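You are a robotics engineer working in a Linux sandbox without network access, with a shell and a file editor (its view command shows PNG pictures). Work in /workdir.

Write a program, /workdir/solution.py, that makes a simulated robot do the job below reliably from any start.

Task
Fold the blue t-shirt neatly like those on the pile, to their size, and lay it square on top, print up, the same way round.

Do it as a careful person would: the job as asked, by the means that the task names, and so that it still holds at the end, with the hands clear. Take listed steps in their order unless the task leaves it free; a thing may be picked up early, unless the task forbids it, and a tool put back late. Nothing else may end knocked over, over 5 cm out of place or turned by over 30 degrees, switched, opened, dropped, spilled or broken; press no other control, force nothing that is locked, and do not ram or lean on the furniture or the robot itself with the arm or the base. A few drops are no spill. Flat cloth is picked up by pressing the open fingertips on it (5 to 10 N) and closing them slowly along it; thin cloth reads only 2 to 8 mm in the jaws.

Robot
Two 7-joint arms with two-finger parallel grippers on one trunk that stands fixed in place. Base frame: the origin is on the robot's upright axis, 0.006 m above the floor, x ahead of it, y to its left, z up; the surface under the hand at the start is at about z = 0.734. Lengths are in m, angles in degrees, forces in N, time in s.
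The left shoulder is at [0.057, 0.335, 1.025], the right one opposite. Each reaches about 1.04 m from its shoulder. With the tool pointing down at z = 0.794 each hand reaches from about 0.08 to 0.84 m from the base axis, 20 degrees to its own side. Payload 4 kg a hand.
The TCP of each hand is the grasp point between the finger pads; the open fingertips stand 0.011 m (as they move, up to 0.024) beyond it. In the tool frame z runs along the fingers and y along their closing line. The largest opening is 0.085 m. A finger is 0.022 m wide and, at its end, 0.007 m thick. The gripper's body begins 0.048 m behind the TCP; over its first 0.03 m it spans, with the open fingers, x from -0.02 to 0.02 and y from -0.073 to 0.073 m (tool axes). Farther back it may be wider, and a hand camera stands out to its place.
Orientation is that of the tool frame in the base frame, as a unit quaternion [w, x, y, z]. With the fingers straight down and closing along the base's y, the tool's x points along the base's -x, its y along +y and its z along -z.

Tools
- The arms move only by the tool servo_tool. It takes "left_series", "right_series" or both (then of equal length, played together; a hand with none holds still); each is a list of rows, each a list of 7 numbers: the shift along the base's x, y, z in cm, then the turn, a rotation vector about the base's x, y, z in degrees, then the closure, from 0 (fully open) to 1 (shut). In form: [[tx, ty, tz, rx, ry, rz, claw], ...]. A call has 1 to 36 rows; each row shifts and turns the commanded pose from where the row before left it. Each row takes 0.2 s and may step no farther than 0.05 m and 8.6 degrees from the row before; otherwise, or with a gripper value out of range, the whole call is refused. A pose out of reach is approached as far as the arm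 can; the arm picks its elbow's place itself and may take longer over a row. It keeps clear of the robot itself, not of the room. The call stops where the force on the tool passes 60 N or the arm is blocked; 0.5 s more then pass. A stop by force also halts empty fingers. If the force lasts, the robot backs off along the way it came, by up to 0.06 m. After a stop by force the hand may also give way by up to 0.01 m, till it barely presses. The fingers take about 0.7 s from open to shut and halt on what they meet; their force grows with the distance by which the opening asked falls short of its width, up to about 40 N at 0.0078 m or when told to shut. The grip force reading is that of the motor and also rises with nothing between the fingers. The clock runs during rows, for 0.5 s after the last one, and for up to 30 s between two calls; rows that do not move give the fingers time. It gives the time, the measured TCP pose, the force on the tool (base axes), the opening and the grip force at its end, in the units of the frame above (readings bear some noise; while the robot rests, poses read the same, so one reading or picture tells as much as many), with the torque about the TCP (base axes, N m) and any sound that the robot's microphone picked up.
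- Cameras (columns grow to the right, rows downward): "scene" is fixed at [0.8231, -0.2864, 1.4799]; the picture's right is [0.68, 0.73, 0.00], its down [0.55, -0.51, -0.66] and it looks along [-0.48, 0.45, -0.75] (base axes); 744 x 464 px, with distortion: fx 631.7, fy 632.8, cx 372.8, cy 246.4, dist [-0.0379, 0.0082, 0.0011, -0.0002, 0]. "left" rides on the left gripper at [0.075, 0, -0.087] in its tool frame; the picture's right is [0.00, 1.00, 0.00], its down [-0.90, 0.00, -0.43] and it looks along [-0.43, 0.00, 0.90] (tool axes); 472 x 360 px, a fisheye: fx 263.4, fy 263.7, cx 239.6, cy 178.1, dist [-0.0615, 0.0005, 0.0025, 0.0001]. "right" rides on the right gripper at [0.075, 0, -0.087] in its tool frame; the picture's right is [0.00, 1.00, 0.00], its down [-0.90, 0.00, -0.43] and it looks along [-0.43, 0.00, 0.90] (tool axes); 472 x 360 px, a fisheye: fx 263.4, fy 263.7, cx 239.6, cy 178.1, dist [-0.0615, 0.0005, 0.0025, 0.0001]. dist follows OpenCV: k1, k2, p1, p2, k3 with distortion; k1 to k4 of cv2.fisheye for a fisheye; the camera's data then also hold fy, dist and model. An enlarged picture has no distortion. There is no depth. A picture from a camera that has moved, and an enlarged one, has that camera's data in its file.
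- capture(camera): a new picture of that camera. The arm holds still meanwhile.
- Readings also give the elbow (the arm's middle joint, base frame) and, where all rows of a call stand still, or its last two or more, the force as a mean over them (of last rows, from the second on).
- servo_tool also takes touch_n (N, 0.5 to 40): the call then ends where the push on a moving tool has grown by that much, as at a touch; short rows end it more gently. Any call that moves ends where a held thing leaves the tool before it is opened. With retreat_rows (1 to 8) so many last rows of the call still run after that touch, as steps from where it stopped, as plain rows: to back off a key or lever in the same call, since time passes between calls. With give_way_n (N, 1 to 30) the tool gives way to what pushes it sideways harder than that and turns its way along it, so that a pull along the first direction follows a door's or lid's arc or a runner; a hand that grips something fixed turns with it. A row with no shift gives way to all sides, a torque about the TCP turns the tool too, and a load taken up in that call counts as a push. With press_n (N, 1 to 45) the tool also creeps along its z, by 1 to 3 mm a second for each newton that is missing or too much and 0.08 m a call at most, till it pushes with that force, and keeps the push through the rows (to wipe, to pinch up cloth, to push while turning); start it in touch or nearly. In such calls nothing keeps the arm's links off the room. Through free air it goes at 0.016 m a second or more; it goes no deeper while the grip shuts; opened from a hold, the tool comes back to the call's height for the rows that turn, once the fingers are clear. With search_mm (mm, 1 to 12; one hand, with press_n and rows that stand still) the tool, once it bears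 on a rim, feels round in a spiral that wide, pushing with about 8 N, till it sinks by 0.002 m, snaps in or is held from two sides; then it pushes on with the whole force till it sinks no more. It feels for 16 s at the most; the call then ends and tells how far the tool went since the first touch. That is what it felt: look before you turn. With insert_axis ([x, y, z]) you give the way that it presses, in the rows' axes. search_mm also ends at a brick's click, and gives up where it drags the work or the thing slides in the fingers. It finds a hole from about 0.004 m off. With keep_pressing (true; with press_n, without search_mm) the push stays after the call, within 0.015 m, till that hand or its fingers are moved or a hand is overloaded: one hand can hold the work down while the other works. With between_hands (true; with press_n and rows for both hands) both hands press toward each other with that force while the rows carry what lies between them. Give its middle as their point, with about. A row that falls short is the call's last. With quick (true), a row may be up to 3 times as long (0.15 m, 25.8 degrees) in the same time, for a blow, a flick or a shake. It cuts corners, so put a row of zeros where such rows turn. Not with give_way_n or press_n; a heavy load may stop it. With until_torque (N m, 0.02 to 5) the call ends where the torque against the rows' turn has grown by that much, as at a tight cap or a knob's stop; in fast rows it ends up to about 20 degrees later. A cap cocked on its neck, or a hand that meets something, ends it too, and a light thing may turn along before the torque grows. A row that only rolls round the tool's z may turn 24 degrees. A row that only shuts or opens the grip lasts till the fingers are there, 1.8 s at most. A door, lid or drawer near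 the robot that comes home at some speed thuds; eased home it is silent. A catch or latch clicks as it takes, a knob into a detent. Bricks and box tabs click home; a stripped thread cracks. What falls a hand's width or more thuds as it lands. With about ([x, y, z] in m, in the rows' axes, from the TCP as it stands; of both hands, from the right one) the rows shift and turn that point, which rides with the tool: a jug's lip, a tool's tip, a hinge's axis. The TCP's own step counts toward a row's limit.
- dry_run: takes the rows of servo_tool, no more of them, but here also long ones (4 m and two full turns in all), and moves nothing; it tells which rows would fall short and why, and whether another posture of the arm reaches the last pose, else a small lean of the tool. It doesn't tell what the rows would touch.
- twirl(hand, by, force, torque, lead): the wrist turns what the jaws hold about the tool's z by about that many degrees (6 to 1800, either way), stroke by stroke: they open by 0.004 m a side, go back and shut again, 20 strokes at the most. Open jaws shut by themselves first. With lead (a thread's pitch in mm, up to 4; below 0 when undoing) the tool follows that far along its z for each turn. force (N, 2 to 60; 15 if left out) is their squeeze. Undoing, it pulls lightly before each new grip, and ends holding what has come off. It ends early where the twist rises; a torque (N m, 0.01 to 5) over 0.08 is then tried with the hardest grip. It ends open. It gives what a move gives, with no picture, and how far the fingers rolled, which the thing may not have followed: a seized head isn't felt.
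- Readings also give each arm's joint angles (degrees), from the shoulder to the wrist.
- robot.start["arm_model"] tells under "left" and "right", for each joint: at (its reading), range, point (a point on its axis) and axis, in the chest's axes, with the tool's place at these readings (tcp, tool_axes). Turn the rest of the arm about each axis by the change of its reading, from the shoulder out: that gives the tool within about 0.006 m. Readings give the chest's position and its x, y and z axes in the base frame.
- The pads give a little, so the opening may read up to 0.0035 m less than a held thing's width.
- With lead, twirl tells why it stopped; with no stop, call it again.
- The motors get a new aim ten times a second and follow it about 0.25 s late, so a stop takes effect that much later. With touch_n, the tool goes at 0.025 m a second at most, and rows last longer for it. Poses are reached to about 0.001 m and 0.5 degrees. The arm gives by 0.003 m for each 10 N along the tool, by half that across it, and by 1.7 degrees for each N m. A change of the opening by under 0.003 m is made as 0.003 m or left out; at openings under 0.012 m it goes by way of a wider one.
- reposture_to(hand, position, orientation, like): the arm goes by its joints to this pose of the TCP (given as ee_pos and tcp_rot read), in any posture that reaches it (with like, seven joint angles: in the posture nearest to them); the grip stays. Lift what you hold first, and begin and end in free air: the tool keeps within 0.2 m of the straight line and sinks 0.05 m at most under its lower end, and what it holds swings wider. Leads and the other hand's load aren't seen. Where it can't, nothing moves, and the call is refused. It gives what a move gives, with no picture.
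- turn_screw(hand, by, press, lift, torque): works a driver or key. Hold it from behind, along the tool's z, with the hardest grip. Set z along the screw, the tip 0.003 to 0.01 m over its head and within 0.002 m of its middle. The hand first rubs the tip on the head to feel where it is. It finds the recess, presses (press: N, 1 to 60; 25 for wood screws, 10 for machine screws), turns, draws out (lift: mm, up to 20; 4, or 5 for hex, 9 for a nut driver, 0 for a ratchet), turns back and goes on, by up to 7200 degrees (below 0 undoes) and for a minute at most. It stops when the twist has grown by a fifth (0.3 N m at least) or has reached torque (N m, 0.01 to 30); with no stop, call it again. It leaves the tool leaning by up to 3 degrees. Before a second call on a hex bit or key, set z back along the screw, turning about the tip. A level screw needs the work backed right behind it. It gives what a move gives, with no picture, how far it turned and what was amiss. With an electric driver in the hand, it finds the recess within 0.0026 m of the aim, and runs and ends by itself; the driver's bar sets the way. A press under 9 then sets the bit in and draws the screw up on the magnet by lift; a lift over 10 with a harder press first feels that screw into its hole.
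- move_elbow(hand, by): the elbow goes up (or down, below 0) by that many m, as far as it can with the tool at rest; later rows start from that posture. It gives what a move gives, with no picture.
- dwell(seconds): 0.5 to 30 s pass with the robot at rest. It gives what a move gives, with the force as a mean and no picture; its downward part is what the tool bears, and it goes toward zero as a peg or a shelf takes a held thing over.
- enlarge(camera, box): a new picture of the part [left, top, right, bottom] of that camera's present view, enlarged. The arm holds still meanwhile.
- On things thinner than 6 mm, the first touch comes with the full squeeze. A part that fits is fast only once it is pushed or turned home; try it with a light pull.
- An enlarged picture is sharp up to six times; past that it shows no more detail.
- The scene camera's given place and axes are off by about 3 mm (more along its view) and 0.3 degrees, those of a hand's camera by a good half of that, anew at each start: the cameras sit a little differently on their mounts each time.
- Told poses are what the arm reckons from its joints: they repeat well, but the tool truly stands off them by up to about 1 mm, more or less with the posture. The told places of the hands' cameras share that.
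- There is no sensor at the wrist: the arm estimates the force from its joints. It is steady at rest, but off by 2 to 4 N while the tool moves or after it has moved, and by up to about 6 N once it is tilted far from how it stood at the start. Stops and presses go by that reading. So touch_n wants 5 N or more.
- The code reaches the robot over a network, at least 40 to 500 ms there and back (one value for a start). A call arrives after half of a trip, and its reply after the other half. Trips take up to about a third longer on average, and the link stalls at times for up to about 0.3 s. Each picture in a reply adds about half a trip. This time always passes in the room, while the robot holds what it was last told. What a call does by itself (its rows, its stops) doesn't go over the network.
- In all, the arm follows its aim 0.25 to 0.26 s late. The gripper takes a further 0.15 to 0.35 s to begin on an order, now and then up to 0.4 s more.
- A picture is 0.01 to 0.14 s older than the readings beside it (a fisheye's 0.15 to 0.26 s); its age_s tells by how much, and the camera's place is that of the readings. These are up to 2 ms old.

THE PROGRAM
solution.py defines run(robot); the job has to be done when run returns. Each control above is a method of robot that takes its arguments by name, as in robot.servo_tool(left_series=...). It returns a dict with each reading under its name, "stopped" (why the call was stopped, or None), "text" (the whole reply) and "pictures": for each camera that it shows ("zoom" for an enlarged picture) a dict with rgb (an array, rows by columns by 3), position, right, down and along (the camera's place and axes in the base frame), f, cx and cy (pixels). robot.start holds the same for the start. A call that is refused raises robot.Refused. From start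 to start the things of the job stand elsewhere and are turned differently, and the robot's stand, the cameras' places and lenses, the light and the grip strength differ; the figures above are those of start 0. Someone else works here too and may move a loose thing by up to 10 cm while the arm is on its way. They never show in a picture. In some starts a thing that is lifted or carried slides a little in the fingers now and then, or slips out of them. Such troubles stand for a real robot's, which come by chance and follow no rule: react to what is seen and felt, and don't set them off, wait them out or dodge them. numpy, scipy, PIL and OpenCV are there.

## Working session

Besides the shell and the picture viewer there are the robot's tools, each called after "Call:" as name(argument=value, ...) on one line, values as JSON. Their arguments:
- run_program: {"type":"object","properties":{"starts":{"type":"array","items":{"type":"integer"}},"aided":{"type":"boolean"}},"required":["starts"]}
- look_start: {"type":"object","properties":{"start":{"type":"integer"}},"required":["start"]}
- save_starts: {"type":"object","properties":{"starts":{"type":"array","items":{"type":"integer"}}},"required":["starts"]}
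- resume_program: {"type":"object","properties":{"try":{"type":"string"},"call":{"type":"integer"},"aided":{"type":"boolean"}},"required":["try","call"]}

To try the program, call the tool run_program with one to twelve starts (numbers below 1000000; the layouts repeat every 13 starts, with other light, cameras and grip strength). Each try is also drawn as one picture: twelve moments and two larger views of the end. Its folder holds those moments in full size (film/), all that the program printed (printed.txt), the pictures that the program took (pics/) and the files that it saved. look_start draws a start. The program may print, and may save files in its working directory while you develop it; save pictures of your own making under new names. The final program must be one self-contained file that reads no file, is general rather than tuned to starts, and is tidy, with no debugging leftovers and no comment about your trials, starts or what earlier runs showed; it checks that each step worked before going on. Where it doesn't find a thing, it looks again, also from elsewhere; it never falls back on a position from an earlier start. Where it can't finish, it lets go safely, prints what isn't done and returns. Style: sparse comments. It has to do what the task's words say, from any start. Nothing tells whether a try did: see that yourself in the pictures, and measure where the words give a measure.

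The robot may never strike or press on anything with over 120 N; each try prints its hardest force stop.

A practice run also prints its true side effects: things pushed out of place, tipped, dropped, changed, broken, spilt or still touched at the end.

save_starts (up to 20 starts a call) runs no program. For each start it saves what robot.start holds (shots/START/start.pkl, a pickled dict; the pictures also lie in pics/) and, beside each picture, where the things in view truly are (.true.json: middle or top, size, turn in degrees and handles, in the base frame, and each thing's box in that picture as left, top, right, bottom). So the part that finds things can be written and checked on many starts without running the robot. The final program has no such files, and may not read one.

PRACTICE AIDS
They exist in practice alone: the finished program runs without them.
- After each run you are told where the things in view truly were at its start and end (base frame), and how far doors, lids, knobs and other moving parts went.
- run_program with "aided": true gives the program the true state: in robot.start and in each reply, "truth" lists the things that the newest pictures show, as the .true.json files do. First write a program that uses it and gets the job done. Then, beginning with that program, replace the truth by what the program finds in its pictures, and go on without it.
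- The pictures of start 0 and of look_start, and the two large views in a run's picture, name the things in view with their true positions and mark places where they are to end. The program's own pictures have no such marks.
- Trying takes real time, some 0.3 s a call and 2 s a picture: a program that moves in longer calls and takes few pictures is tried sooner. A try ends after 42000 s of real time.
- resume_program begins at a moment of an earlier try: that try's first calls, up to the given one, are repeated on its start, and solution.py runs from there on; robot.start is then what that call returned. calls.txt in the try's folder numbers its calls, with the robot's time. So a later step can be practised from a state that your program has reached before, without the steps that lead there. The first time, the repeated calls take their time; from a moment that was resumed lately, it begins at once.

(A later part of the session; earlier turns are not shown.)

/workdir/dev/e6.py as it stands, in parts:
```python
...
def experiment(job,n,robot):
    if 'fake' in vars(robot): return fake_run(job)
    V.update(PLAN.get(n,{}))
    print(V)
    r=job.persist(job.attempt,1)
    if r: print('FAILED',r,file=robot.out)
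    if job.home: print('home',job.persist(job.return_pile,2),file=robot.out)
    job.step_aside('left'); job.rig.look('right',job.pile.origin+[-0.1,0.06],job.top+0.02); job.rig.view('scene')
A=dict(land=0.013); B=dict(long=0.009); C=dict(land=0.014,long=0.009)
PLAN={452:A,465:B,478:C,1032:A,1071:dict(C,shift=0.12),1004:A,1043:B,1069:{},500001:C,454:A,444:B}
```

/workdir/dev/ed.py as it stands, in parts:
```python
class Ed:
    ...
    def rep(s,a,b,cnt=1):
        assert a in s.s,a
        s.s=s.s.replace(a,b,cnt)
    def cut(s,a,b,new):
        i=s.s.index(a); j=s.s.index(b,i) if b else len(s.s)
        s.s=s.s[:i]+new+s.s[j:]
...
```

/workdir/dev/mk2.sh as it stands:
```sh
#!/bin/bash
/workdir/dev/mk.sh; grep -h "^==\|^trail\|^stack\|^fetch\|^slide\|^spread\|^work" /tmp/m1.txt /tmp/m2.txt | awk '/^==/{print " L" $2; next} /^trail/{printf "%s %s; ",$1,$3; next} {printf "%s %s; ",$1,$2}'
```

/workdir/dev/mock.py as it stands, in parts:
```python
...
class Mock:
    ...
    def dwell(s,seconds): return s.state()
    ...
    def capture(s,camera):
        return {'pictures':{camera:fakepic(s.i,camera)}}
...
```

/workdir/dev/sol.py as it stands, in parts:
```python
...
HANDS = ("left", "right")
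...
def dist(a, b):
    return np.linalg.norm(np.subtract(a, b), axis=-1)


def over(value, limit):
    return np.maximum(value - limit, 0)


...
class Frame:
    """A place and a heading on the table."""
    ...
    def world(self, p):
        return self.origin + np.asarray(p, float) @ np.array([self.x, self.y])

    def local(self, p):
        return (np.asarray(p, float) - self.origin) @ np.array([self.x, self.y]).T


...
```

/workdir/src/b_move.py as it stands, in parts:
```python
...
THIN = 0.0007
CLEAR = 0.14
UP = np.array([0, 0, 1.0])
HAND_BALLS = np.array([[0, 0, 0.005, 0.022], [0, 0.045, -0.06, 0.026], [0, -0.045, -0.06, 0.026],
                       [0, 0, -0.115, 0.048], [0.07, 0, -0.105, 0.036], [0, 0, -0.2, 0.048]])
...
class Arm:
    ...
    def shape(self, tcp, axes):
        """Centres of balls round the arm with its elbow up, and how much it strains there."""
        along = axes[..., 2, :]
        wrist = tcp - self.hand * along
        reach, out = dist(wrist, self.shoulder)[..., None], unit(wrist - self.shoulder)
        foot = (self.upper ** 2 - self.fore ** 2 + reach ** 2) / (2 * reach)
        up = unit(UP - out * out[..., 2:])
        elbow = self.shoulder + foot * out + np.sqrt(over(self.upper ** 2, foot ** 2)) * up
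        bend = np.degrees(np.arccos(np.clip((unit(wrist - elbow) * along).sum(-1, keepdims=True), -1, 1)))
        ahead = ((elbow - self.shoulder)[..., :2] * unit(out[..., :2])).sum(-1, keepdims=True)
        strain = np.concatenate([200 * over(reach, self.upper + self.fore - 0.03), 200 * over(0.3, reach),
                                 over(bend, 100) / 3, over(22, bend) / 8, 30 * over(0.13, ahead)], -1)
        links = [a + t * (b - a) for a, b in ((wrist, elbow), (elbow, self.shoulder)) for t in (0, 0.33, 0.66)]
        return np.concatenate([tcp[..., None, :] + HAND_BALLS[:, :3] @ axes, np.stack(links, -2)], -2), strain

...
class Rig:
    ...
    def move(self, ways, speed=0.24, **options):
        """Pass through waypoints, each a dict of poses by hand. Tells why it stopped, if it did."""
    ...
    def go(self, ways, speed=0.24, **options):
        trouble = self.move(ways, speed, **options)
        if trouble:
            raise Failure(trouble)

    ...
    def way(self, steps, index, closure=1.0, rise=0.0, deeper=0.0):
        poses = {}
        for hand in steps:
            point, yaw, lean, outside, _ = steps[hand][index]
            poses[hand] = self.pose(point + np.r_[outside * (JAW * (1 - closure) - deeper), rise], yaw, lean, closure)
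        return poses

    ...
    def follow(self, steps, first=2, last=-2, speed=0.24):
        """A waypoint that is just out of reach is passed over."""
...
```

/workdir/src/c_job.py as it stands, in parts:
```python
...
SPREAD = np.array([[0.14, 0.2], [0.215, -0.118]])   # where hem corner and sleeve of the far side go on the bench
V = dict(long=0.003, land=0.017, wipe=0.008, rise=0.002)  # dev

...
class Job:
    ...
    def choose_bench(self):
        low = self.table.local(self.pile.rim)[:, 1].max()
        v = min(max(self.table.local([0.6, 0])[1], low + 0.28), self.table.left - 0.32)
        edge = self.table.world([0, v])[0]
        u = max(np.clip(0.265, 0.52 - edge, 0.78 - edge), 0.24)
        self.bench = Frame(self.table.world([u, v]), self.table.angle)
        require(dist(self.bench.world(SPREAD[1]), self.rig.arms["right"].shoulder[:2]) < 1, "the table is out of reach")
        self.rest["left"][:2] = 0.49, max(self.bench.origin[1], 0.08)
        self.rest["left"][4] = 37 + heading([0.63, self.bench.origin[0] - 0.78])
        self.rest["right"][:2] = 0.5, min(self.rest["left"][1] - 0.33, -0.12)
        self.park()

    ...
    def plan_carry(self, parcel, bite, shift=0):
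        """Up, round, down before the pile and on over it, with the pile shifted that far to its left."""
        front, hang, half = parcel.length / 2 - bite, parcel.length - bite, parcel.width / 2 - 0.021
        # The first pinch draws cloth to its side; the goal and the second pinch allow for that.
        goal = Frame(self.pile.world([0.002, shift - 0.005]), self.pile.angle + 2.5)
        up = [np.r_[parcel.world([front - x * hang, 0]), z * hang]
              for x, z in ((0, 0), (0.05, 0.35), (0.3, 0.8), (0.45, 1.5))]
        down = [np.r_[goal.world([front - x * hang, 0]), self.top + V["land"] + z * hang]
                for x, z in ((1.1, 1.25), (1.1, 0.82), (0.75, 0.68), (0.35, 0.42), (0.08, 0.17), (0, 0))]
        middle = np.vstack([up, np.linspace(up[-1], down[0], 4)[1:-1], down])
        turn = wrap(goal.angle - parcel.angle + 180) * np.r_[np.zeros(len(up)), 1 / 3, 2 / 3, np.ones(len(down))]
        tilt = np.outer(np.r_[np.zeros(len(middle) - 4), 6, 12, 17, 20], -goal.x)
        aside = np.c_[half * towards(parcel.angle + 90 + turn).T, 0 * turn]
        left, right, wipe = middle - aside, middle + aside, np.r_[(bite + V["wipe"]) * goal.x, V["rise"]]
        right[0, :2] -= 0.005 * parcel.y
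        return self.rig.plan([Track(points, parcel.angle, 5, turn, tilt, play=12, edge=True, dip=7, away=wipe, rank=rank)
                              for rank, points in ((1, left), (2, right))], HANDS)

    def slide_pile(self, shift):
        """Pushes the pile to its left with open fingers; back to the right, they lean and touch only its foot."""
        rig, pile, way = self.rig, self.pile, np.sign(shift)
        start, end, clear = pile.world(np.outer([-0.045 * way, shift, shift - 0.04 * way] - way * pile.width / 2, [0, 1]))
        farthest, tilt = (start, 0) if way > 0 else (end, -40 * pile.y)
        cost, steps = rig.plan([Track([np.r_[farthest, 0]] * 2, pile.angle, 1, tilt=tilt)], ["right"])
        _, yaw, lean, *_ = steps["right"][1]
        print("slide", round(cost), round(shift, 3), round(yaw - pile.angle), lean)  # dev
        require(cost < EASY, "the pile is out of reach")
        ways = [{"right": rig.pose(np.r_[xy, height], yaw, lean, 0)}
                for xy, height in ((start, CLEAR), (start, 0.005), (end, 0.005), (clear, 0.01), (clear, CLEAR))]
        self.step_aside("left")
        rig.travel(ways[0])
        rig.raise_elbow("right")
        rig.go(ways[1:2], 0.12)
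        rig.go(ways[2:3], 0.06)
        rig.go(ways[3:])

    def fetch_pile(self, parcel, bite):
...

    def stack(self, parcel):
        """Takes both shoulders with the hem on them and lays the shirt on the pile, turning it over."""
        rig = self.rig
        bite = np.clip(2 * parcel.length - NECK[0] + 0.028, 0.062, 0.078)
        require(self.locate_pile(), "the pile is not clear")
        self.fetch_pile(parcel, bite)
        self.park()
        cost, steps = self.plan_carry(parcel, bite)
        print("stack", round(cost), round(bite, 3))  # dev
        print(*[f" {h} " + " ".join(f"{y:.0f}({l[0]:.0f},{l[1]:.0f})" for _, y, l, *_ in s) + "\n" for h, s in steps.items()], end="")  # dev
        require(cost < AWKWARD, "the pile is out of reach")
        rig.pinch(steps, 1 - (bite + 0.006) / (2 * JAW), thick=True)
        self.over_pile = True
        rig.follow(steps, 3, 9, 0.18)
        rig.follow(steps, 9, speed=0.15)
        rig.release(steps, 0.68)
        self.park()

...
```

View /workdir/v/m.png

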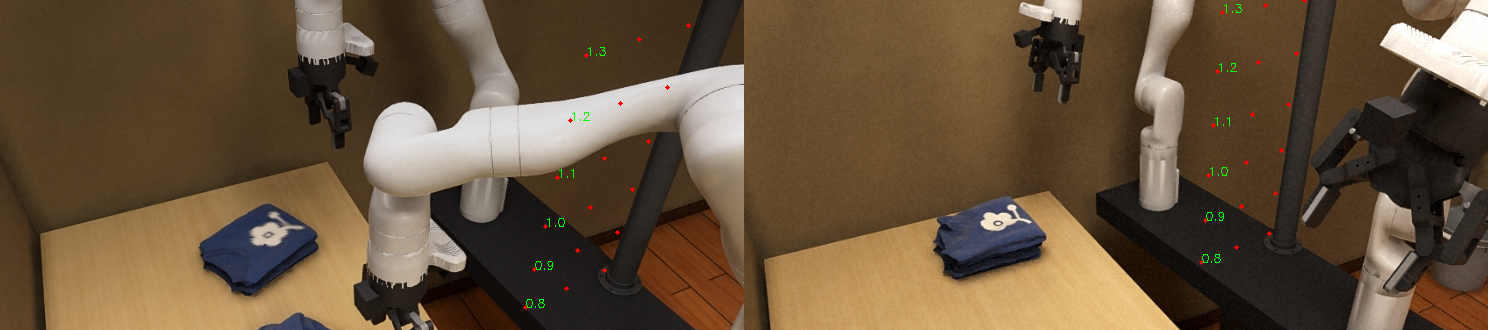

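```bash
cd /workdir && PYTHONPATH=dev python3 - <<'E'
from ed import Ed
with Ed('b_move.py') as e:
    e.rep('''30 * over(0.13, ahead)], -1)''','''30 * over(0.13, ahead),
                                 150 * over(MAST, dist(wrist[..., None, :2], 0))], -1)''')
    e.rep('CLEAR = 0.14\n','CLEAR = 0.14\nMAST = 0.27                           # the wrists keep this far from the robot\'s axis\n')
with Ed('c_job.py') as e:
    e.cut('V = dict(','\n','V = dict(long=0.01, land=0.016, wipe=0.008, rise=0.002)  # dev')
    e.rep('shoulder[:2]) < 1, "the table','shoulder[:2]) < 1.03, "the table')
    e.rep('Frame(self.pile.world([0.002, shift - 0.005]), self.pile.angle + 2.5)','Frame(self.pile.world([0.003, shift - 0.008]), self.pile.angle)')
    e.rep('(end, -40 * pile.y)','(end, -30 * pile.y)')
    e.rep('(start, 0.005), (end, 0.005)','(start, 0.002), (end, 0.002)')
    e.rep('''        rig.go(ways[3:])
''','''        rig.move(ways[3:4], 0.12)
        rig.go(ways[3:])
''')
    e.rep('''        rig.follow(steps, 3, 9, 0.18)
        rig.follow(steps, 9, speed=0.15)
''','''        steps = self.lay(steps)
''')
    e.rep('''    def stack(self, parcel):''','''    def lay(self, steps):
        self.rig.follow(steps, 3, 9, 0.18)
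        self.rig.follow(steps, 9, speed=0.15)
        return steps

    def stack(self, parcel):''')
s=open('dev/e6.py').read()
s=s[:s.index('A=dict(land')]+'PLAN={}\n'
open('dev/e6.py','w').write(s)
s=s.replace("    print(V)\n",'''    print(V)
    rig=job.rig
    def snap(tag,wait=0.5):
        if wait: robot.dwell(seconds=wait)
        for c in ('right','left'): r=robot.capture(camera=c)
        t=[t for t in robot.truth if 'neck' in t]
        import json; print('snap',tag,robot.n-1,json.dumps(t[0] if t else None)); return t and t[0]
    def lay(steps):
        import pickle; pickle.dump({h:[tuple(q) for q in s] for h,s in steps.items()},open('steps.pkl','wb'))
        snap(2)
        rig.follow(steps,3,6,0.18); snap(5); snap(5.1,1)
        rig.follow(steps,6,9,0.18); snap(8); snap(8.1,1)
        rig.follow(steps,9,12,0.15); snap(11)
        rig.follow(steps,12,14,0.15); t=snap(13)
        P=job.pile; C=P.local(np.array(t['corners'])[:,:2]); back=C[np.argsort(C[:,0])[:2]].mean(0)
        a=np.clip(np.degrees(back[1]/0.165),-8,8); dx=np.clip(-0.106-back[0],-0.01,0.01); print('fix',back,a,dx)
        pivot=np.mean([steps[h][13].point[:2] for h in HANDS],0); F=Frame(pivot+dx*P.x,a)
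        rig.go([rig.way(steps,i) for i in (12,11,10,9,8)],0.15)
        steps={h:[q._replace(point=np.r_[F.world(q.point[:2]-pivot),q.point[2]],yaw=q.yaw+a) for q in s] for h,s in steps.items()}
        rig.follow(steps,8,9); snap(28,1.5)
        rig.follow(steps,9,12,0.15); snap(31)
        rig.follow(steps,12,14,0.15); snap(33)
        return steps
    job.lay=lay
''')
open('dev/e9.py','w').write(s)
E
./build.sh dev/e9.py && A="1 1043 500001 1004" B="10 1032 3 5" dev/mk2.sh; python3 -c "
print([(s,s%13) for s in (491,504,1056,1069,307,455,446,448,449,451,453,467)])"
```

```text
== 1 [0.52 0.  ] 255 wall -0.39 fake_run/stack/release/part2 -0.59 0.018 9
== 1043 [0.52 0.12] 251 wall -0.39 fake_run/take_back/pinch/travel11 -0.58 0.02 9
== 500001 [0.52 0.16] 254 wall -0.38 fake_run/take_back/pinch/travel11 -0.54 0.02 9
== 1004 [0.52 0.02] 254 wall -0.39 fake_run/fold_in_half/fold/release/part1 -0.68 0.02 9
  CLOSE fake_run/stack/lay/follow 0 0.011 (6, 10)
== 10 [0.63 0.  ] 302 wall -0.53 fake_run/stack/fetch_pile/slide_pile/travel5 -0.89 0.009 7
== 1032 [0.58 0.  ] 260 wall -0.51 fake_run/stack/release/part2 -0.81 0.017 8
== 3 [0.62 0.11] 254 wall -0.37 fake_run/survey/locate_pile/parcel_at/step_aside/travel0 -0.59 0.02 9
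== 5 [0.58 0.  ] 256 wall -0.4 fake_run/stack/release/part2 -0.62 0.019 9
spread 47; spread 172; work 2; work 2; work 6; stack 25; trail 16;  L1
spread 22; spread 109; work 2; work 4; work 43; stack 13; trail 24;  L1043
spread 27; spread 126; work 3; work 6; work 54; stack 14; trail 23;  L500001
spread 33; spread 137; work 2; work 3; work 6; stack 23; trail 18;  L1004
spread 23; spread 86; work 2; work 2; work 5; slide 2; stack 80; trail 16; slide 0;  L10
spread 24; spread 103; work 1; work 2; work 7; stack 143; trail 16;  L1032
spread 17; spread 64; work 2; work 3; work 28; stack 20; trail 26;  L3
spread 24; spread 101; work 1; work 3; work 7; stack 30; trail 22;  L5
[(491, 10), (504, 10), (1056, 3), (1069, 3), (307, 8), (455, 0), (446, 4), (448, 6), (449, 7), (451, 9), (453, 11), (467, 12)]
```

Call:
run_program(starts=[491,504,1056,1069,307,455,446,448,449,451,453,467], aided=true)

```text
start 491: the program ran to its end; ended at 450 s after 206 calls; force stops 0; side effects: none; picture: runs/026_start491/film.png
truly, at the start (base frame, m): blue t-shirt middle [0.626, -0.236, 0.764], its own corners (two of the hem, then the upper outer ends) [[0.644, -0.235, 0.74], [0.59, -0.197, 0.74], [0.555, -0.173, 0.744], [0.716, -0.276, 0.74]], the middle of its top edge [0.578, -0.132, 0.74], 24% lying open; folded blue t-shirt middle [0.642, -0.68, 0.77], turned -62.0 degrees; folded blue t-shirt middle [0.648, -0.674, 0.749], turned -65.0 degrees
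truly, at the end (base frame, m): blue t-shirt middle [0.624, -0.686, 0.792], its own corners (two of the hem, then the upper outer ends) [[0.691, -0.605, 0.8], [0.715, -0.67, 0.788], [0.629, -0.631, 0.791], [0.655, -0.718, 0.793]], the middle of its top edge [0.724, -0.64, 0.783], 28% lying open; folded blue t-shirt middle [0.64, -0.672, 0.77], turned -63.0 degrees
home None

start 504: the program ran to its end; ended at 455 s after 203 calls; force stops 0; side effects: none; picture: runs/026_start504/film.png
truly, at the start (base frame, m): blue t-shirt middle [0.626, -0.236, 0.775], its own corners (two of the hem, then the upper outer ends) [[0.644, -0.235, 0.751], [0.59, -0.197, 0.751], [0.555, -0.173, 0.755], [0.716, -0.276, 0.75]], the middle of its top edge [0.578, -0.132, 0.751], 24% lying open; folded blue t-shirt middle [0.642, -0.68, 0.781], turned -62.0 degrees; folded blue t-shirt middle [0.648, -0.674, 0.759], turned -65.0 degrees
truly, at the end (base frame, m): blue t-shirt middle [0.633, -0.69, 0.803], its own corners (two of the hem, then the upper outer ends) [[0.705, -0.609, 0.801], [0.719, -0.673, 0.801], [0.636, -0.643, 0.803], [0.674, -0.719, 0.804]], the middle of its top edge [0.727, -0.643, 0.793], 28% lying open; folded blue t-shirt middle [0.643, -0.673, 0.781], turned -63.0 degrees; folded blue t-shirt middle [0.651, -0.675, 0.759], turned -61.0 degrees
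home None

start 1056: the program ran to its end; ended at 367 s after 181 calls; force stops 0; side effects: none; picture: runs/026_start1056/film.png
truly, at the start (base frame, m): blue t-shirt middle [0.537, 0.025, 0.769], its own corners (two of the hem, then the upper outer ends) [[0.554, 0.017, 0.744], [0.524, 0.077, 0.745], [0.505, 0.114, 0.749], [0.598, -0.053, 0.744]], the middle of its top edge [0.545, 0.139, 0.745], 24% lying open; folded blue t-shirt middle [0.463, -0.283, 0.774], turned -69.0 degrees; folded blue t-shirt middle [0.47, -0.28, 0.753], turned -71.0 degrees
truly, at the end (base frame, m): blue t-shirt middle [0.451, -0.293, 0.797], its own corners (two of the hem, then the upper outer ends) [[0.529, -0.234, 0.794], [0.554, -0.305, 0.795], [0.469, -0.232, 0.795], [0.479, -0.333, 0.801]], the middle of its top edge [0.549, -0.253, 0.791], 27% lying open; folded blue t-shirt middle [0.463, -0.283, 0.774], turned -69.0 degrees; folded blue t-shirt middle [0.47, -0.28, 0.753], turned -71.0 degrees

start 1069: the program ran to its end; ended at 517 s after 216 calls; force stops 0; side effects: none; picture: runs/026_start1069/film.png
truly, at the start (base frame, m): blue t-shirt middle [0.879, -0.066, 0.768], its own corners (two of the hem, then the upper outer ends) [[0.896, -0.074, 0.744], [0.866, -0.014, 0.744], [0.847, 0.023, 0.748], [0.94, -0.144, 0.743]], the middle of its top edge [0.886, 0.049, 0.744], 24% lying open; folded blue t-shirt middle [0.805, -0.374, 0.774], turned -69.0 degrees; folded blue t-shirt middle [0.812, -0.37, 0.752], turned -71.0 degrees
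truly, at the end (base frame, m): blue t-shirt middle [0.794, -0.418, 0.795], its own corners (two of the hem, then the upper outer ends) [[0.871, -0.37, 0.808], [0.899, -0.43, 0.79], [0.839, -0.398, 0.794], [0.819, -0.475, 0.789]], the middle of its top edge [0.899, -0.421, 0.802], 22% lying open; folded blue t-shirt middle [0.833, -0.359, 0.774], turned -75.0 degrees; folded blue t-shirt middle [0.816, -0.367, 0.752], turned -75.0 degrees
FAILED the shirt is not square on the pile
home None

start 307: the program ran to its end; ended at 459 s after 186 calls; force stops 0; side effects: none; picture: runs/026_start307/film.png
truly, at the start (base frame, m): blue t-shirt middle [0.522, 0.113, 0.771], its own corners (two of the hem, then the upper outer ends) [[0.538, 0.102, 0.747], [0.516, 0.166, 0.747], [0.502, 0.205, 0.751], [0.572, 0.027, 0.746]], the middle of its top edge [0.545, 0.225, 0.747], 24% lying open; folded blue t-shirt middle [0.516, -0.233, 0.777], turned -80.0 degrees; folded blue t-shirt middle [0.526, -0.221, 0.756], turned -82.0 degrees
truly, at the end (base frame, m): blue t-shirt middle [0.505, -0.239, 0.798], its own corners (two of the hem, then the upper outer ends) [[0.587, -0.19, 0.798], [0.595, -0.251, 0.794], [0.524, -0.181, 0.797], [0.54, -0.279, 0.8]], the middle of its top edge [0.617, -0.217, 0.789], 29% lying open; folded blue t-shirt middle [0.516, -0.233, 0.777], turned -80.0 degrees; folded blue t-shirt middle [0.526, -0.221, 0.756], turned -82.0 degrees

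start 455: the program ran to its end; ended at 401 s after 183 calls; force stops 0; side effects: none; picture: runs/026_start455/film.png
truly, at the start (base frame, m): blue t-shirt middle [0.675, 0.111, 0.769], its own corners (two of the hem, then the upper outer ends) [[0.691, 0.1, 0.744], [0.672, 0.165, 0.744], [0.66, 0.205, 0.748], [0.721, 0.024, 0.744]], the middle of its top edge [0.703, 0.223, 0.744], 24% lying open; folded blue t-shirt middle [0.559, -0.164, 0.774], turned -96.0 degrees; folded blue t-shirt middle [0.569, -0.164, 0.753], turned -99.0 degrees
truly, at the end (base frame, m): blue t-shirt middle [0.546, -0.162, 0.797], its own corners (two of the hem, then the upper outer ends) [[0.635, -0.14, 0.791], [0.63, -0.196, 0.788], [0.571, -0.13, 0.791], [0.555, -0.207, 0.797]], the middle of its top edge [0.654, -0.185, 0.786], 27% lying open; folded blue t-shirt middle [0.56, -0.164, 0.774], turned -96.0 degrees; folded blue t-shirt middle [0.569, -0.164, 0.753], turned -99.0 degrees

start 446: the program ran to its end; ended at 399 s after 186 calls; force stops 0; side effects: none; picture: runs/026_start446/film.png
truly, at the start (base frame, m): blue t-shirt middle [0.604, 0.076, 0.767], its own corners (two of the hem, then the upper outer ends) [[0.622, 0.07, 0.742], [0.587, 0.127, 0.742], [0.565, 0.162, 0.746], [0.672, 0.004, 0.742]], the middle of its top edge [0.602, 0.191, 0.743], 24% lying open; folded blue t-shirt middle [0.579, -0.267, 0.772], turned -117.0 degrees; folded blue t-shirt middle [0.589, -0.265, 0.751], turned -119.0 degrees
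truly, at the end (base frame, m): blue t-shirt middle [0.557, -0.262, 0.794], its own corners (two of the hem, then the upper outer ends) [[0.653, -0.28, 0.793], [0.627, -0.333, 0.789], [0.6, -0.231, 0.792], [0.543, -0.305, 0.795]], the middle of its top edge [0.651, -0.307, 0.788], 28% lying open; folded blue t-shirt middle [0.579, -0.267, 0.772], turned -117.0 degrees

start 448: the program ran to its end; ended at 420 s after 183 calls; force stops 0; side effects: none; picture: runs/026_start448/film.png
truly, at the start (base frame, m): blue t-shirt middle [0.589, -0.128, 0.762], its own corners (two of the hem, then the upper outer ends) [[0.602, -0.142, 0.737], [0.598, -0.075, 0.738], [0.595, -0.033, 0.742], [0.614, -0.223, 0.737]], the middle of its top edge [0.641, -0.025, 0.738], 24% lying open; folded blue t-shirt middle [0.52, -0.376, 0.767], turned -87.0 degrees; folded blue t-shirt middle [0.532, -0.367, 0.746], turned -90.0 degrees
truly, at the end (base frame, m): blue t-shirt middle [0.508, -0.377, 0.79], its own corners (two of the hem, then the upper outer ends) [[0.594, -0.328, 0.785], [0.59, -0.394, 0.782], [0.54, -0.322, 0.79], [0.535, -0.421, 0.791]], the middle of its top edge [0.617, -0.376, 0.785], 28% lying open; folded blue t-shirt middle [0.52, -0.376, 0.767], turned -87.0 degrees

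start 449: the program ran to its end; ended at 375 s after 181 calls; force stops 0; side effects: none; picture: runs/026_start449/film.png
truly, at the start (base frame, m): blue t-shirt middle [0.629, 0.029, 0.77], its own corners (two of the hem, then the upper outer ends) [[0.642, 0.015, 0.746], [0.638, 0.082, 0.746], [0.634, 0.124, 0.75], [0.656, -0.066, 0.746]], the middle of its top edge [0.68, 0.132, 0.746], 24% lying open; folded blue t-shirt middle [0.611, -0.261, 0.776], turned -114.0 degrees; folded blue t-shirt middle [0.621, -0.258, 0.755], turned -117.0 degrees
truly, at the end (base frame, m): blue t-shirt middle [0.599, -0.258, 0.798], its own corners (two of the hem, then the upper outer ends) [[0.692, -0.268, 0.796], [0.66, -0.332, 0.793], [0.638, -0.228, 0.796], [0.6, -0.303, 0.798]], the middle of its top edge [0.7, -0.305, 0.794], 28% lying open; folded blue t-shirt middle [0.611, -0.261, 0.776], turned -114.0 degrees; folded blue t-shirt middle [0.621, -0.258, 0.755], turned -117.0 degrees

start 451: the program ran to its end; ended at 374 s after 186 calls; force stops 0; side effects: none; picture: runs/026_start451/film.png
truly, at the start (base frame, m): blue t-shirt middle [0.622, 0.173, 0.762], its own corners (two of the hem, then the upper outer ends) [[0.641, 0.175, 0.737], [0.583, 0.21, 0.737], [0.547, 0.231, 0.741], [0.715, 0.14, 0.737]], the middle of its top edge [0.567, 0.273, 0.737], 24% lying open; folded blue t-shirt middle [0.616, -0.202, 0.767], turned -84.0 degrees; folded blue t-shirt middle [0.625, -0.198, 0.746], turned -86.0 degrees
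truly, at the end (base frame, m): blue t-shirt middle [0.61, -0.207, 0.79], its own corners (two of the hem, then the upper outer ends) [[0.689, -0.161, 0.787], [0.69, -0.232, 0.783], [0.627, -0.15, 0.787], [0.639, -0.255, 0.791]], the middle of its top edge [0.721, -0.195, 0.779], 26% lying open; folded blue t-shirt middle [0.616, -0.202, 0.767], turned -84.0 degrees; folded blue t-shirt middle [0.625, -0.198, 0.746], turned -86.0 degrees
FAILED the shirt is not square on the pile

start 453: the program ran to its end; ended at 641 s after 257 calls; force stops 0; side effects: none; picture: runs/026_start453/film.png
truly, at the start (base frame, m): blue t-shirt middle [0.622, -0.132, 0.771], its own corners (two of the hem, then the upper outer ends) [[0.639, -0.139, 0.747], [0.605, -0.081, 0.747], [0.583, -0.045, 0.751], [0.688, -0.205, 0.746]], the middle of its top edge [0.621, -0.017, 0.747], 24% lying open; folded blue t-shirt middle [0.56, -0.452, 0.777], turned -71.0 degrees; folded blue t-shirt middle [0.568, -0.447, 0.756], turned -73.0 degrees
truly, at the end (base frame, m): blue t-shirt middle [0.548, -0.46, 0.802], its own corners (two of the hem, then the upper outer ends) [[0.631, -0.395, 0.799], [0.633, -0.451, 0.796], [0.572, -0.396, 0.798], [0.592, -0.488, 0.801]], the middle of its top edge [0.647, -0.43, 0.789], 26% lying open; folded blue t-shirt middle [0.56, -0.452, 0.777], turned -71.0 degrees; folded blue t-shirt middle [0.568, -0.447, 0.756], turned -73.0 degrees

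start 467: the program ran to its end; ended at 496 s after 217 calls; force stops 0; side effects: none; picture: runs/026_start467/film.png
truly, at the start (base frame, m): blue t-shirt middle [0.623, -0.055, 0.774], its own corners (two of the hem, then the upper outer ends) [[0.64, -0.062, 0.749], [0.609, -0.003, 0.749], [0.589, 0.034, 0.753], [0.686, -0.131, 0.749]], the middle of its top edge [0.628, 0.06, 0.75], 24% lying open; folded blue t-shirt middle [0.688, -0.302, 0.779], turned -94.0 degrees; folded blue t-shirt middle [0.698, -0.304, 0.758], turned -97.0 degrees
truly, at the end (base frame, m): blue t-shirt middle [0.678, -0.301, 0.801], its own corners (two of the hem, then the upper outer ends) [[0.758, -0.281, 0.8], [0.746, -0.329, 0.798], [0.708, -0.254, 0.8], [0.691, -0.35, 0.804]], the middle of its top edge [0.787, -0.31, 0.801], 29% lying open; folded blue t-shirt middle [0.689, -0.302, 0.779], turned -94.0 degrees; folded blue t-shirt middle [0.698, -0.304, 0.758], turned -97.0 degrees
```

```bash
cd /workdir && ls && ls runs && cp -r src dev/src_026 && wc -l src/* && cat src/a_see.py
```

```text
build.sh
dev
pics
runs
shots
solution.py
src
start0
v
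002_start13
003_start2
004_start0
004_start1
004_start10
004_start11
004_start2
004_start3
004_start4
004_start5
004_start6
004_start7
004_start8
004_start9
005_start106
005_start119
005_start132
005_start145
005_start15
005_start2
005_start28
005_start41
005_start54
005_start67
005_start80
005_start93
006_start106
006_start119
006_start132
006_start145
006_start15
006_start2
006_start28
006_start41
006_start54
006_start67
006_start80
006_start93
007_start0
007_start1
007_start10
007_start11
007_start2
007_start3
007_start4
007_start5
007_start6
007_start7
007_start8
007_start9
008_start0
008_start1
008_start10
008_start11
008_start2
008_start3
008_start4
008_start5
008_start6
008_start7
008_start8
008_start9
009_start0
009_start1
009_start10
009_start11
009_start2
009_start3
009_start4
009_start5
009_start6
009_start7
009_start8
009_start9
010_start0
010_start1
010_start10
010_start11
010_start2
010_start3
010_start4
010_start5
010_start6
010_start7
010_start8
010_start9
011_start0
011_start1
011_start10
011_start11
011_start12
011_start3
011_start4
011_start5
011_start6
011_start7
011_start8
011_start9
012_start0
012_start1
012_start10
012_start11
012_start2
012_start3
012_start4
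012_start5
012_start6
012_start7
012_start8
012_start9
013_start260
013_start261
013_start262
013_start263
013_start264
013_start265
013_start266
013_start267
013_start268
013_start269
013_start270
013_start271
014_start273
014_start274
014_start275
014_start276
014_start277
014_start278
014_start279
014_start280
014_start281
014_start282
014_start284
014_start285
015_start2
016_start286
016_start287
016_start289
016_start290
016_start291
016_start292
016_start293
016_start294
016_start295
016_start296
016_start297
016_start298
017_start299
017_start302
017_start303
017_start306
017_start307
017_start308
017_start309
017_start310
017_start311
017_start317
017_start322
017_start335
018_start338
018_start339
018_start341
018_start342
018_start344
018_start345
018_start346
018_start347
018_start348
018_start349
018_start350
018_start361
019_start350
020_start352
020_start353
020_start356
020_start357
020_start360
020_start363
020_start374
020_start387
020_start400
020_start413
020_start426
020_start439
025_start1004
025_start1032
025_start1043
025_start1045
025_start1069
025_start1071
025_start444
025_start452
025_start454
025_start465
025_start478
025_start500001
026_start1056
026_start1069
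026_start307
026_start446
026_start448
026_start449
026_start451
026_start453
026_start455
026_start467
026_start491
026_start504
  314 src/a_see.py
  389 src/b_move.py
  449 src/c_job.py
 1152 total
"""Spread a crumpled t-shirt, fold it like those on the pile and lay it on top."""
import collections
import itertools

import cv2
import numpy as np
from scipy import ndimage, optimize
from scipy.spatial import cKDTree
from scipy.spatial.transform import Rotation

HANDS = ("left", "right")
OTHER = {"left": "right", "right": "left"}
SIDE = {"left": 1.0, "right": -1.0}

CELL = 0.002                          # top views: rows run along x, columns along y
ORIGIN = np.array([0.1, -1.0])
SHAPE = (560, 1000)


class Failure(Exception):
    pass


def unit(v):
    return v / (np.linalg.norm(v, axis=-1, keepdims=True) + 1e-12)


def heading(v):
    return np.degrees(np.arctan2(v[1], v[0]))


def towards(degrees):
    return np.array([np.cos(np.radians(degrees)), np.sin(np.radians(degrees))])


def left_of(v):
    return np.stack([-v[..., 1], v[..., 0]], -1)


def wrap(degrees):
    return (degrees + 180) % 360 - 180


def dist(a, b):
    return np.linalg.norm(np.subtract(a, b), axis=-1)


def over(value, limit):
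    return np.maximum(value - limit, 0)


def minimise(residuals, guess, step, rounds=40):
    """Least squares for a function that takes a batch of guesses."""
    best = np.array(guess, float)
    dampings = np.array([1e-4, 1e-2, 0.1, 1, 10, 100])
    for _ in range(rounds):
        r = residuals(np.vstack([best, best + np.diag(np.broadcast_to(step, best.shape))]))
        slopes, before = r[1:] - r[0], (r[0] ** 2).sum()
        normal = slopes @ slopes.T
        scale = np.diag(np.diag(normal) + 1e-12)
        tries = np.array([best - step * np.linalg.solve(normal + d * scale, slopes @ r[0]) for d in dampings])
        costs = (residuals(tries) ** 2).sum(1)
        if costs.min() > 0.999 * before:
            return before, best
        best = tries[costs.argmin()]
    return costs.min(), best


class Frame:
    """A place and a heading on the table."""

    def __init__(self, origin, angle):
        self.origin, self.angle = np.array(origin, float), float(angle)
        self.x = towards(angle)
        self.y = left_of(self.x)

    def world(self, p):
        return self.origin + np.asarray(p, float) @ np.array([self.x, self.y])

    def local(self, p):
        return (np.asarray(p, float) - self.origin) @ np.array([self.x, self.y]).T


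# ---------------------------------------------------------------- seeing

def project(pic, points):
    d = points - pic["position"]
    x, y, z = d @ pic["right"], d @ pic["down"], d @ pic["along"]
    r = np.hypot(x, y) + 1e-12
    angle = np.arctan2(r, z)
    k = pic.get("dist", np.zeros(5))
    if pic.get("model") == "fisheye":
        radius = angle * np.polyval([k[3], k[2], k[1], k[0], 1], angle ** 2)
    else:
        t = np.tan(np.minimum(angle, 1.1))
        radius = t * np.polyval([k[4], k[1], k[0], 1], t ** 2)
    u = pic["f"] * x * radius / r + pic["cx"]
    v = pic.get("fy", pic["f"]) * y * radius / r + pic["cy"]
    return u.astype(np.float32), v.astype(np.float32), angle


def cells(points):
    index = np.round((np.asarray(points) - ORIGIN) / CELL).astype(int)
    return tuple(np.moveaxis(np.clip(index, 0, np.array(SHAPE) - 1), -1, 0))


def places(mask):
    return np.argwhere(mask) * CELL + ORIGIN


def area(mask):
    return mask.sum() * CELL ** 2


def grow(mask, by):
    if by < 0:
        return ~grow(~mask, -by)
    return cv2.distanceTransform((~mask).astype(np.uint8), cv2.DIST_L2, 5) <= by / CELL


def fill(polygon):
    mask = np.zeros(SHAPE, np.uint8)
    corners = np.round((np.asarray(polygon) - ORIGIN)[:, ::-1] / CELL * 16).astype(np.int32)
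    return cv2.fillPoly(mask, [corners], 1, shift=4) > 0


def blobs(mask, least):
    labels, count = ndimage.label(mask)
    sizes = np.bincount(labels.ravel())[1:] * CELL ** 2
    return [labels == i + 1 for i in np.argsort(-sizes) if sizes[i] >= least]


def resample(loop, step):
    loop = np.vstack([loop, loop[:1]])
    s = np.r_[0, np.cumsum(dist(loop[1:], loop[:-1]))]
    t = np.linspace(0, s[-1], max(int(s[-1] / step), 8), endpoint=False)
    return np.stack([np.interp(t, s, loop[:, i]) for i in range(2)], 1)


def outline(mask, step=0.003):
    """The rim of a blob, anticlockwise in even steps."""
    loops, _ = cv2.findContours(mask.astype(np.uint8), cv2.RETR_EXTERNAL, cv2.CHAIN_APPROX_NONE)
    loop = max(loops, key=len)[:, 0, ::-1] * CELL + ORIGIN
    if cv2.contourArea(loop.astype(np.float32), True) < 0:
        loop = loop[::-1]
    loop = resample(ndimage.gaussian_filter1d(loop, 1.0, axis=0, mode="wrap"), step)
    return loop + normals(loop) * CELL / 2


def normals(loop, span=2):
    return -left_of(unit(np.roll(loop, -span, 0) - np.roll(loop, span, 0)))


def sharpness(rim, span=8):
    ahead, behind = unit(np.roll(rim, -span, 0) - rim), unit(rim - np.roll(rim, span, 0))
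    return np.degrees(np.arctan2((left_of(behind) * ahead).sum(1), (behind * ahead).sum(1)))


class View:
    """A picture redrawn as the plane at height z, seen from above."""

    def __init__(self, pic, z):
        self.pic, self.z = pic, z
        grid = np.moveaxis(np.indices(SHAPE), 0, -1) * CELL + ORIGIN
        u, v, angle = project(pic, np.dstack([grid, np.full(SHAPE, z)]))
        rows, columns = pic["rgb"].shape[:2]
        self.seen = (angle < 1.02) & (u > 1) & (v > 1) & (u < columns - 2) & (v < rows - 2)
        self.rgb = cv2.remap(pic["rgb"].astype(np.float32), u, v, cv2.INTER_LINEAR)
        red, green, blue = np.moveaxis(cv2.GaussianBlur(self.rgb, (0, 0), 0.7), -1, 0)
        self.blue = self.seen & (blue - red > 0.06 * (blue + red) + 2) & (blue > 1.08 * green)
        self.red = red

    def garments(self, within):
        """Blue patches, cut off halfway up their blurred edges."""
        core = ndimage.binary_opening(self.blue & within, iterations=2)
        window = np.ones((9, 9), np.uint8)
        low, high = cv2.erode(self.red, window), cv2.dilate(self.red, window)
        dark = (self.red < 0.45 * low + 0.55 * high) | (high < 1.5 * low)
        mask = ndimage.binary_opening(core | (grow(core, 0.006) & dark))
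        return blobs(mask, 0.004)

    def smooth_region(self):
        light = np.log(cv2.GaussianBlur(self.rgb[..., 1], (0, 0), 1.5) + 10)
        smooth = self.seen & (np.hypot(*np.gradient(light)) < 0.012) & ~self.blue
        around = grow(self.blue & ndimage.binary_erosion(self.blue, iterations=10), 0.08)
        found = blobs(grow(smooth, -0.012), 0.05)
        return grow(max(found, key=lambda b: (b & around).sum()), 0.02) if found else None


class Table(Frame):
    """Its origin is on the near edge, straight ahead of the robot."""

    def __init__(self, views):
        regions = [r for r in (v.smooth_region() for v in views) if r is not None]
        if not regions:
            raise Failure("the table was not found")
        points = places(np.any(regions, 0)).astype(np.float32)
        angles = wrap(cv2.minAreaRect(points)[2] + 90 * np.arange(4))
        angle = max(angles, key=lambda a: (points @ towards(a)).min())
        low, high = np.percentile(Frame([0, 0], angle).local(points), [0.1, 99.9], axis=0)
        super().__init__(towards(angle) * low[0], angle)
        self.depth, self.right, self.left = high[0] - low[0], low[1], high[1]
        self.mask = fill(self.world([[0, self.right], [self.depth, self.right],
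                                     [self.depth, self.left], [0, self.left]]))


def print_of(mask):
    """The light print on a folded shirt; it may run up to the edge."""
    hull = fill(cv2.convexHull(places(mask).astype(np.float32))[:, 0])
    inner, light = grow(hull, -0.04), grow(hull, -0.002) & ~mask
    return np.any([np.zeros(SHAPE, bool)] + [b for b in blobs(light, 0.0002) if (b & inner).any()], 0)


class Parcel(Frame):
    """The rectangle of a folded shirt; x points to the collar, away from the print or roughly as told."""

    def __init__(self, mask, roughly=None):
        self.motif = print_of(mask)
        self.mask = ndimage.binary_fill_holes(mask | self.motif)
        self.rim = outline(self.mask)
        centre, size, angle = cv2.minAreaRect(self.rim.astype(np.float32))
        frame = Frame(centre, angle + (90 if size[1] > size[0] else 0))
        if roughly is not None:
            frame = Frame(centre, roughly)
        elif self.motif.any() and frame.local(places(self.motif).mean(0))[0] > 0:
            frame = Frame(centre, frame.angle + 180)
        p = frame.local(self.rim)
        middle = np.abs(p[:, 0]) < 0.35 * max(size)
        sides = [np.polyfit(*p[middle & (s * normals(p)[:, 1] > 0)].T, 1) for s in (1, -1)]
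        slope, offset = np.mean(sides, 0)
        frame = Frame(frame.world([0, offset]), frame.angle + np.degrees(np.arctan(slope)))
        p = frame.local(self.rim)
        super().__init__(frame.world([(p[:, 0].min() + p[:, 0].max()) / 2, 0]), wrap(frame.angle))
        self.length, self.width = np.ptp(p[:, 0]), sides[0][1] - sides[1][1]
        self.fullness = area(self.mask) / (size[0] * size[1])

    def compare(self, other):
        """How well the other's print matches this one, and by what angle and shift it is off."""
        def patch(motif, angle, half):
            grid = CELL * (np.moveaxis(np.indices((2 * half + 1,) * 2), 0, -1) - half)
            return motif[cells(Frame(places(self.motif).mean(0), self.angle + angle).world(grid))].astype(np.float32)

        angles = np.arange(-20, 21)
        fits = np.array([cv2.matchTemplate(patch(other.motif, a, 65), patch(self.motif, 0, 40), cv2.TM_CCORR_NORMED)
                         for a in angles])
        best, *shift = np.unravel_index(fits.argmax(), fits.shape)
        return fits.max(), angles[best], CELL * (np.array(shift) - 25)


# A flat t-shirt: x runs from the hem to the collar.
HEM, ARMPIT, CUFF, SLEEVE, NECK = np.array([[0, 0.158], [0.253, 0.162], [0.245, 0.2], [0.333, 0.246], [0.43, 0.053]])
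HALF_PATTERN = np.array([HEM, ARMPIT, CUFF, SLEEVE, [0.38, 0.16], [0.402, 0.1], NECK, [0.419, 0.02]])
PATTERN = resample(np.vstack([HALF_PATTERN * [1, -1], HALF_PATTERN[::-1]]), 0.003)


class Shirt(Frame):
    """The pattern, placed where it explains most of a blob's rim."""

    def __init__(self, mask):
        self.mask = ndimage.binary_fill_holes(mask)
        self.print_up = bool(blobs(self.mask & ~mask, 0.0002))
        self.rim, self.centre = outline(mask), places(mask).mean(0)
        self.outward, self.sharpness = normals(self.rim, 4), sharpness(self.rim)
        self.tree = cKDTree(np.c_[PATTERN, 0.02 * normals(PATTERN, 4)])
        guesses = sorted((self.vote(angle) for angle in range(0, 360, 6)), key=self.merit)[-12:]
        best = max((self.refine(guess) for guess in guesses), key=self.merit)
        super().__init__(best.origin, wrap(best.angle))
        self.gaps = cKDTree(self.rim).query(self.world(PATTERN))[0]
        self.openness = area(self.mask) / cv2.contourArea(PATTERN.astype(np.float32))

    def vote(self, angle):
        turned = Frame([0, 0], angle).world(PATTERN)
        i, j = np.nonzero(self.outward[::2] @ normals(turned, 4)[::2].T > 0.97)
        origins = self.rim[::2][i] - turned[::2][j]
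        edges = np.linspace(-0.6, 0.6, 121)
        votes = np.histogram2d(*(origins - self.centre).T, edges)[0]
        peak = np.unravel_index(ndimage.gaussian_filter(votes, 1.2).argmax(), votes.shape)
        return Frame(self.centre + edges[list(peak)] + 0.005, angle)

    def match(self, frame):
        return self.tree.query(np.c_[frame.local(self.rim), 0.02 * Frame([0, 0], frame.angle).local(self.outward)])

    def merit(self, frame):
        beyond = ~grow(fill(frame.world(PATTERN)), 0.025)[cells(self.rim)]
        return np.mean(np.exp(-(self.match(frame)[0] / 0.016) ** 2) - beyond)

    def refine(self, frame):
        for scale in np.geomspace(0.025, 0.01, 8):
            gaps, index = self.match(frame)
            p, n, weight = frame.local(self.rim), normals(PATTERN, 4)[index], 1 / (1 + (gaps / scale) ** 2)
            terms = np.c_[n, (left_of(p) * n).sum(1)] * weight[:, None]
            step = np.linalg.lstsq(terms, ((p - PATTERN[index]) * n).sum(1) * weight, rcond=None)[0]
            frame = Frame(frame.world(step[:2]), frame.angle + np.degrees(step[2]))
        return frame

    def corner(self, landmark, side, within):
        """Where the rim stands for a corner of the pattern, and whether it shows a corner there."""
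        away = dist(self.rim, self.world(landmark * [1, side]))
        i = np.argmax(np.where(away < within, self.sharpness - 500 * away, -np.inf))
        clear = away[i] < within and self.sharpness[i] > 45
        return self.rim[i if clear else away.argmin()], clear

    def corners(self, side):
        """Hem corner and sleeve tip of a side."""
        return self.corner(HEM, side, 0.04 if self.openness < 0.78 else 0.09), self.corner(SLEEVE, side, 0.07)

    def clear_sides(self):
        """The sides that show both corners, the nearer first."""
        sides = [s for s in (1, -1) if self.openness > 0.47 and all(clear for _, clear in self.corners(s))]
        return sorted(sides, key=lambda s: s * self.y[0])

    def grips(self, side):
        """Where to pinch a side, in the shirt's frame."""
        return self.local([xy for xy, _ in self.corners(side)]) + [[0.018, -side * 0.026], [-0.006, -side * 0.026]]
```

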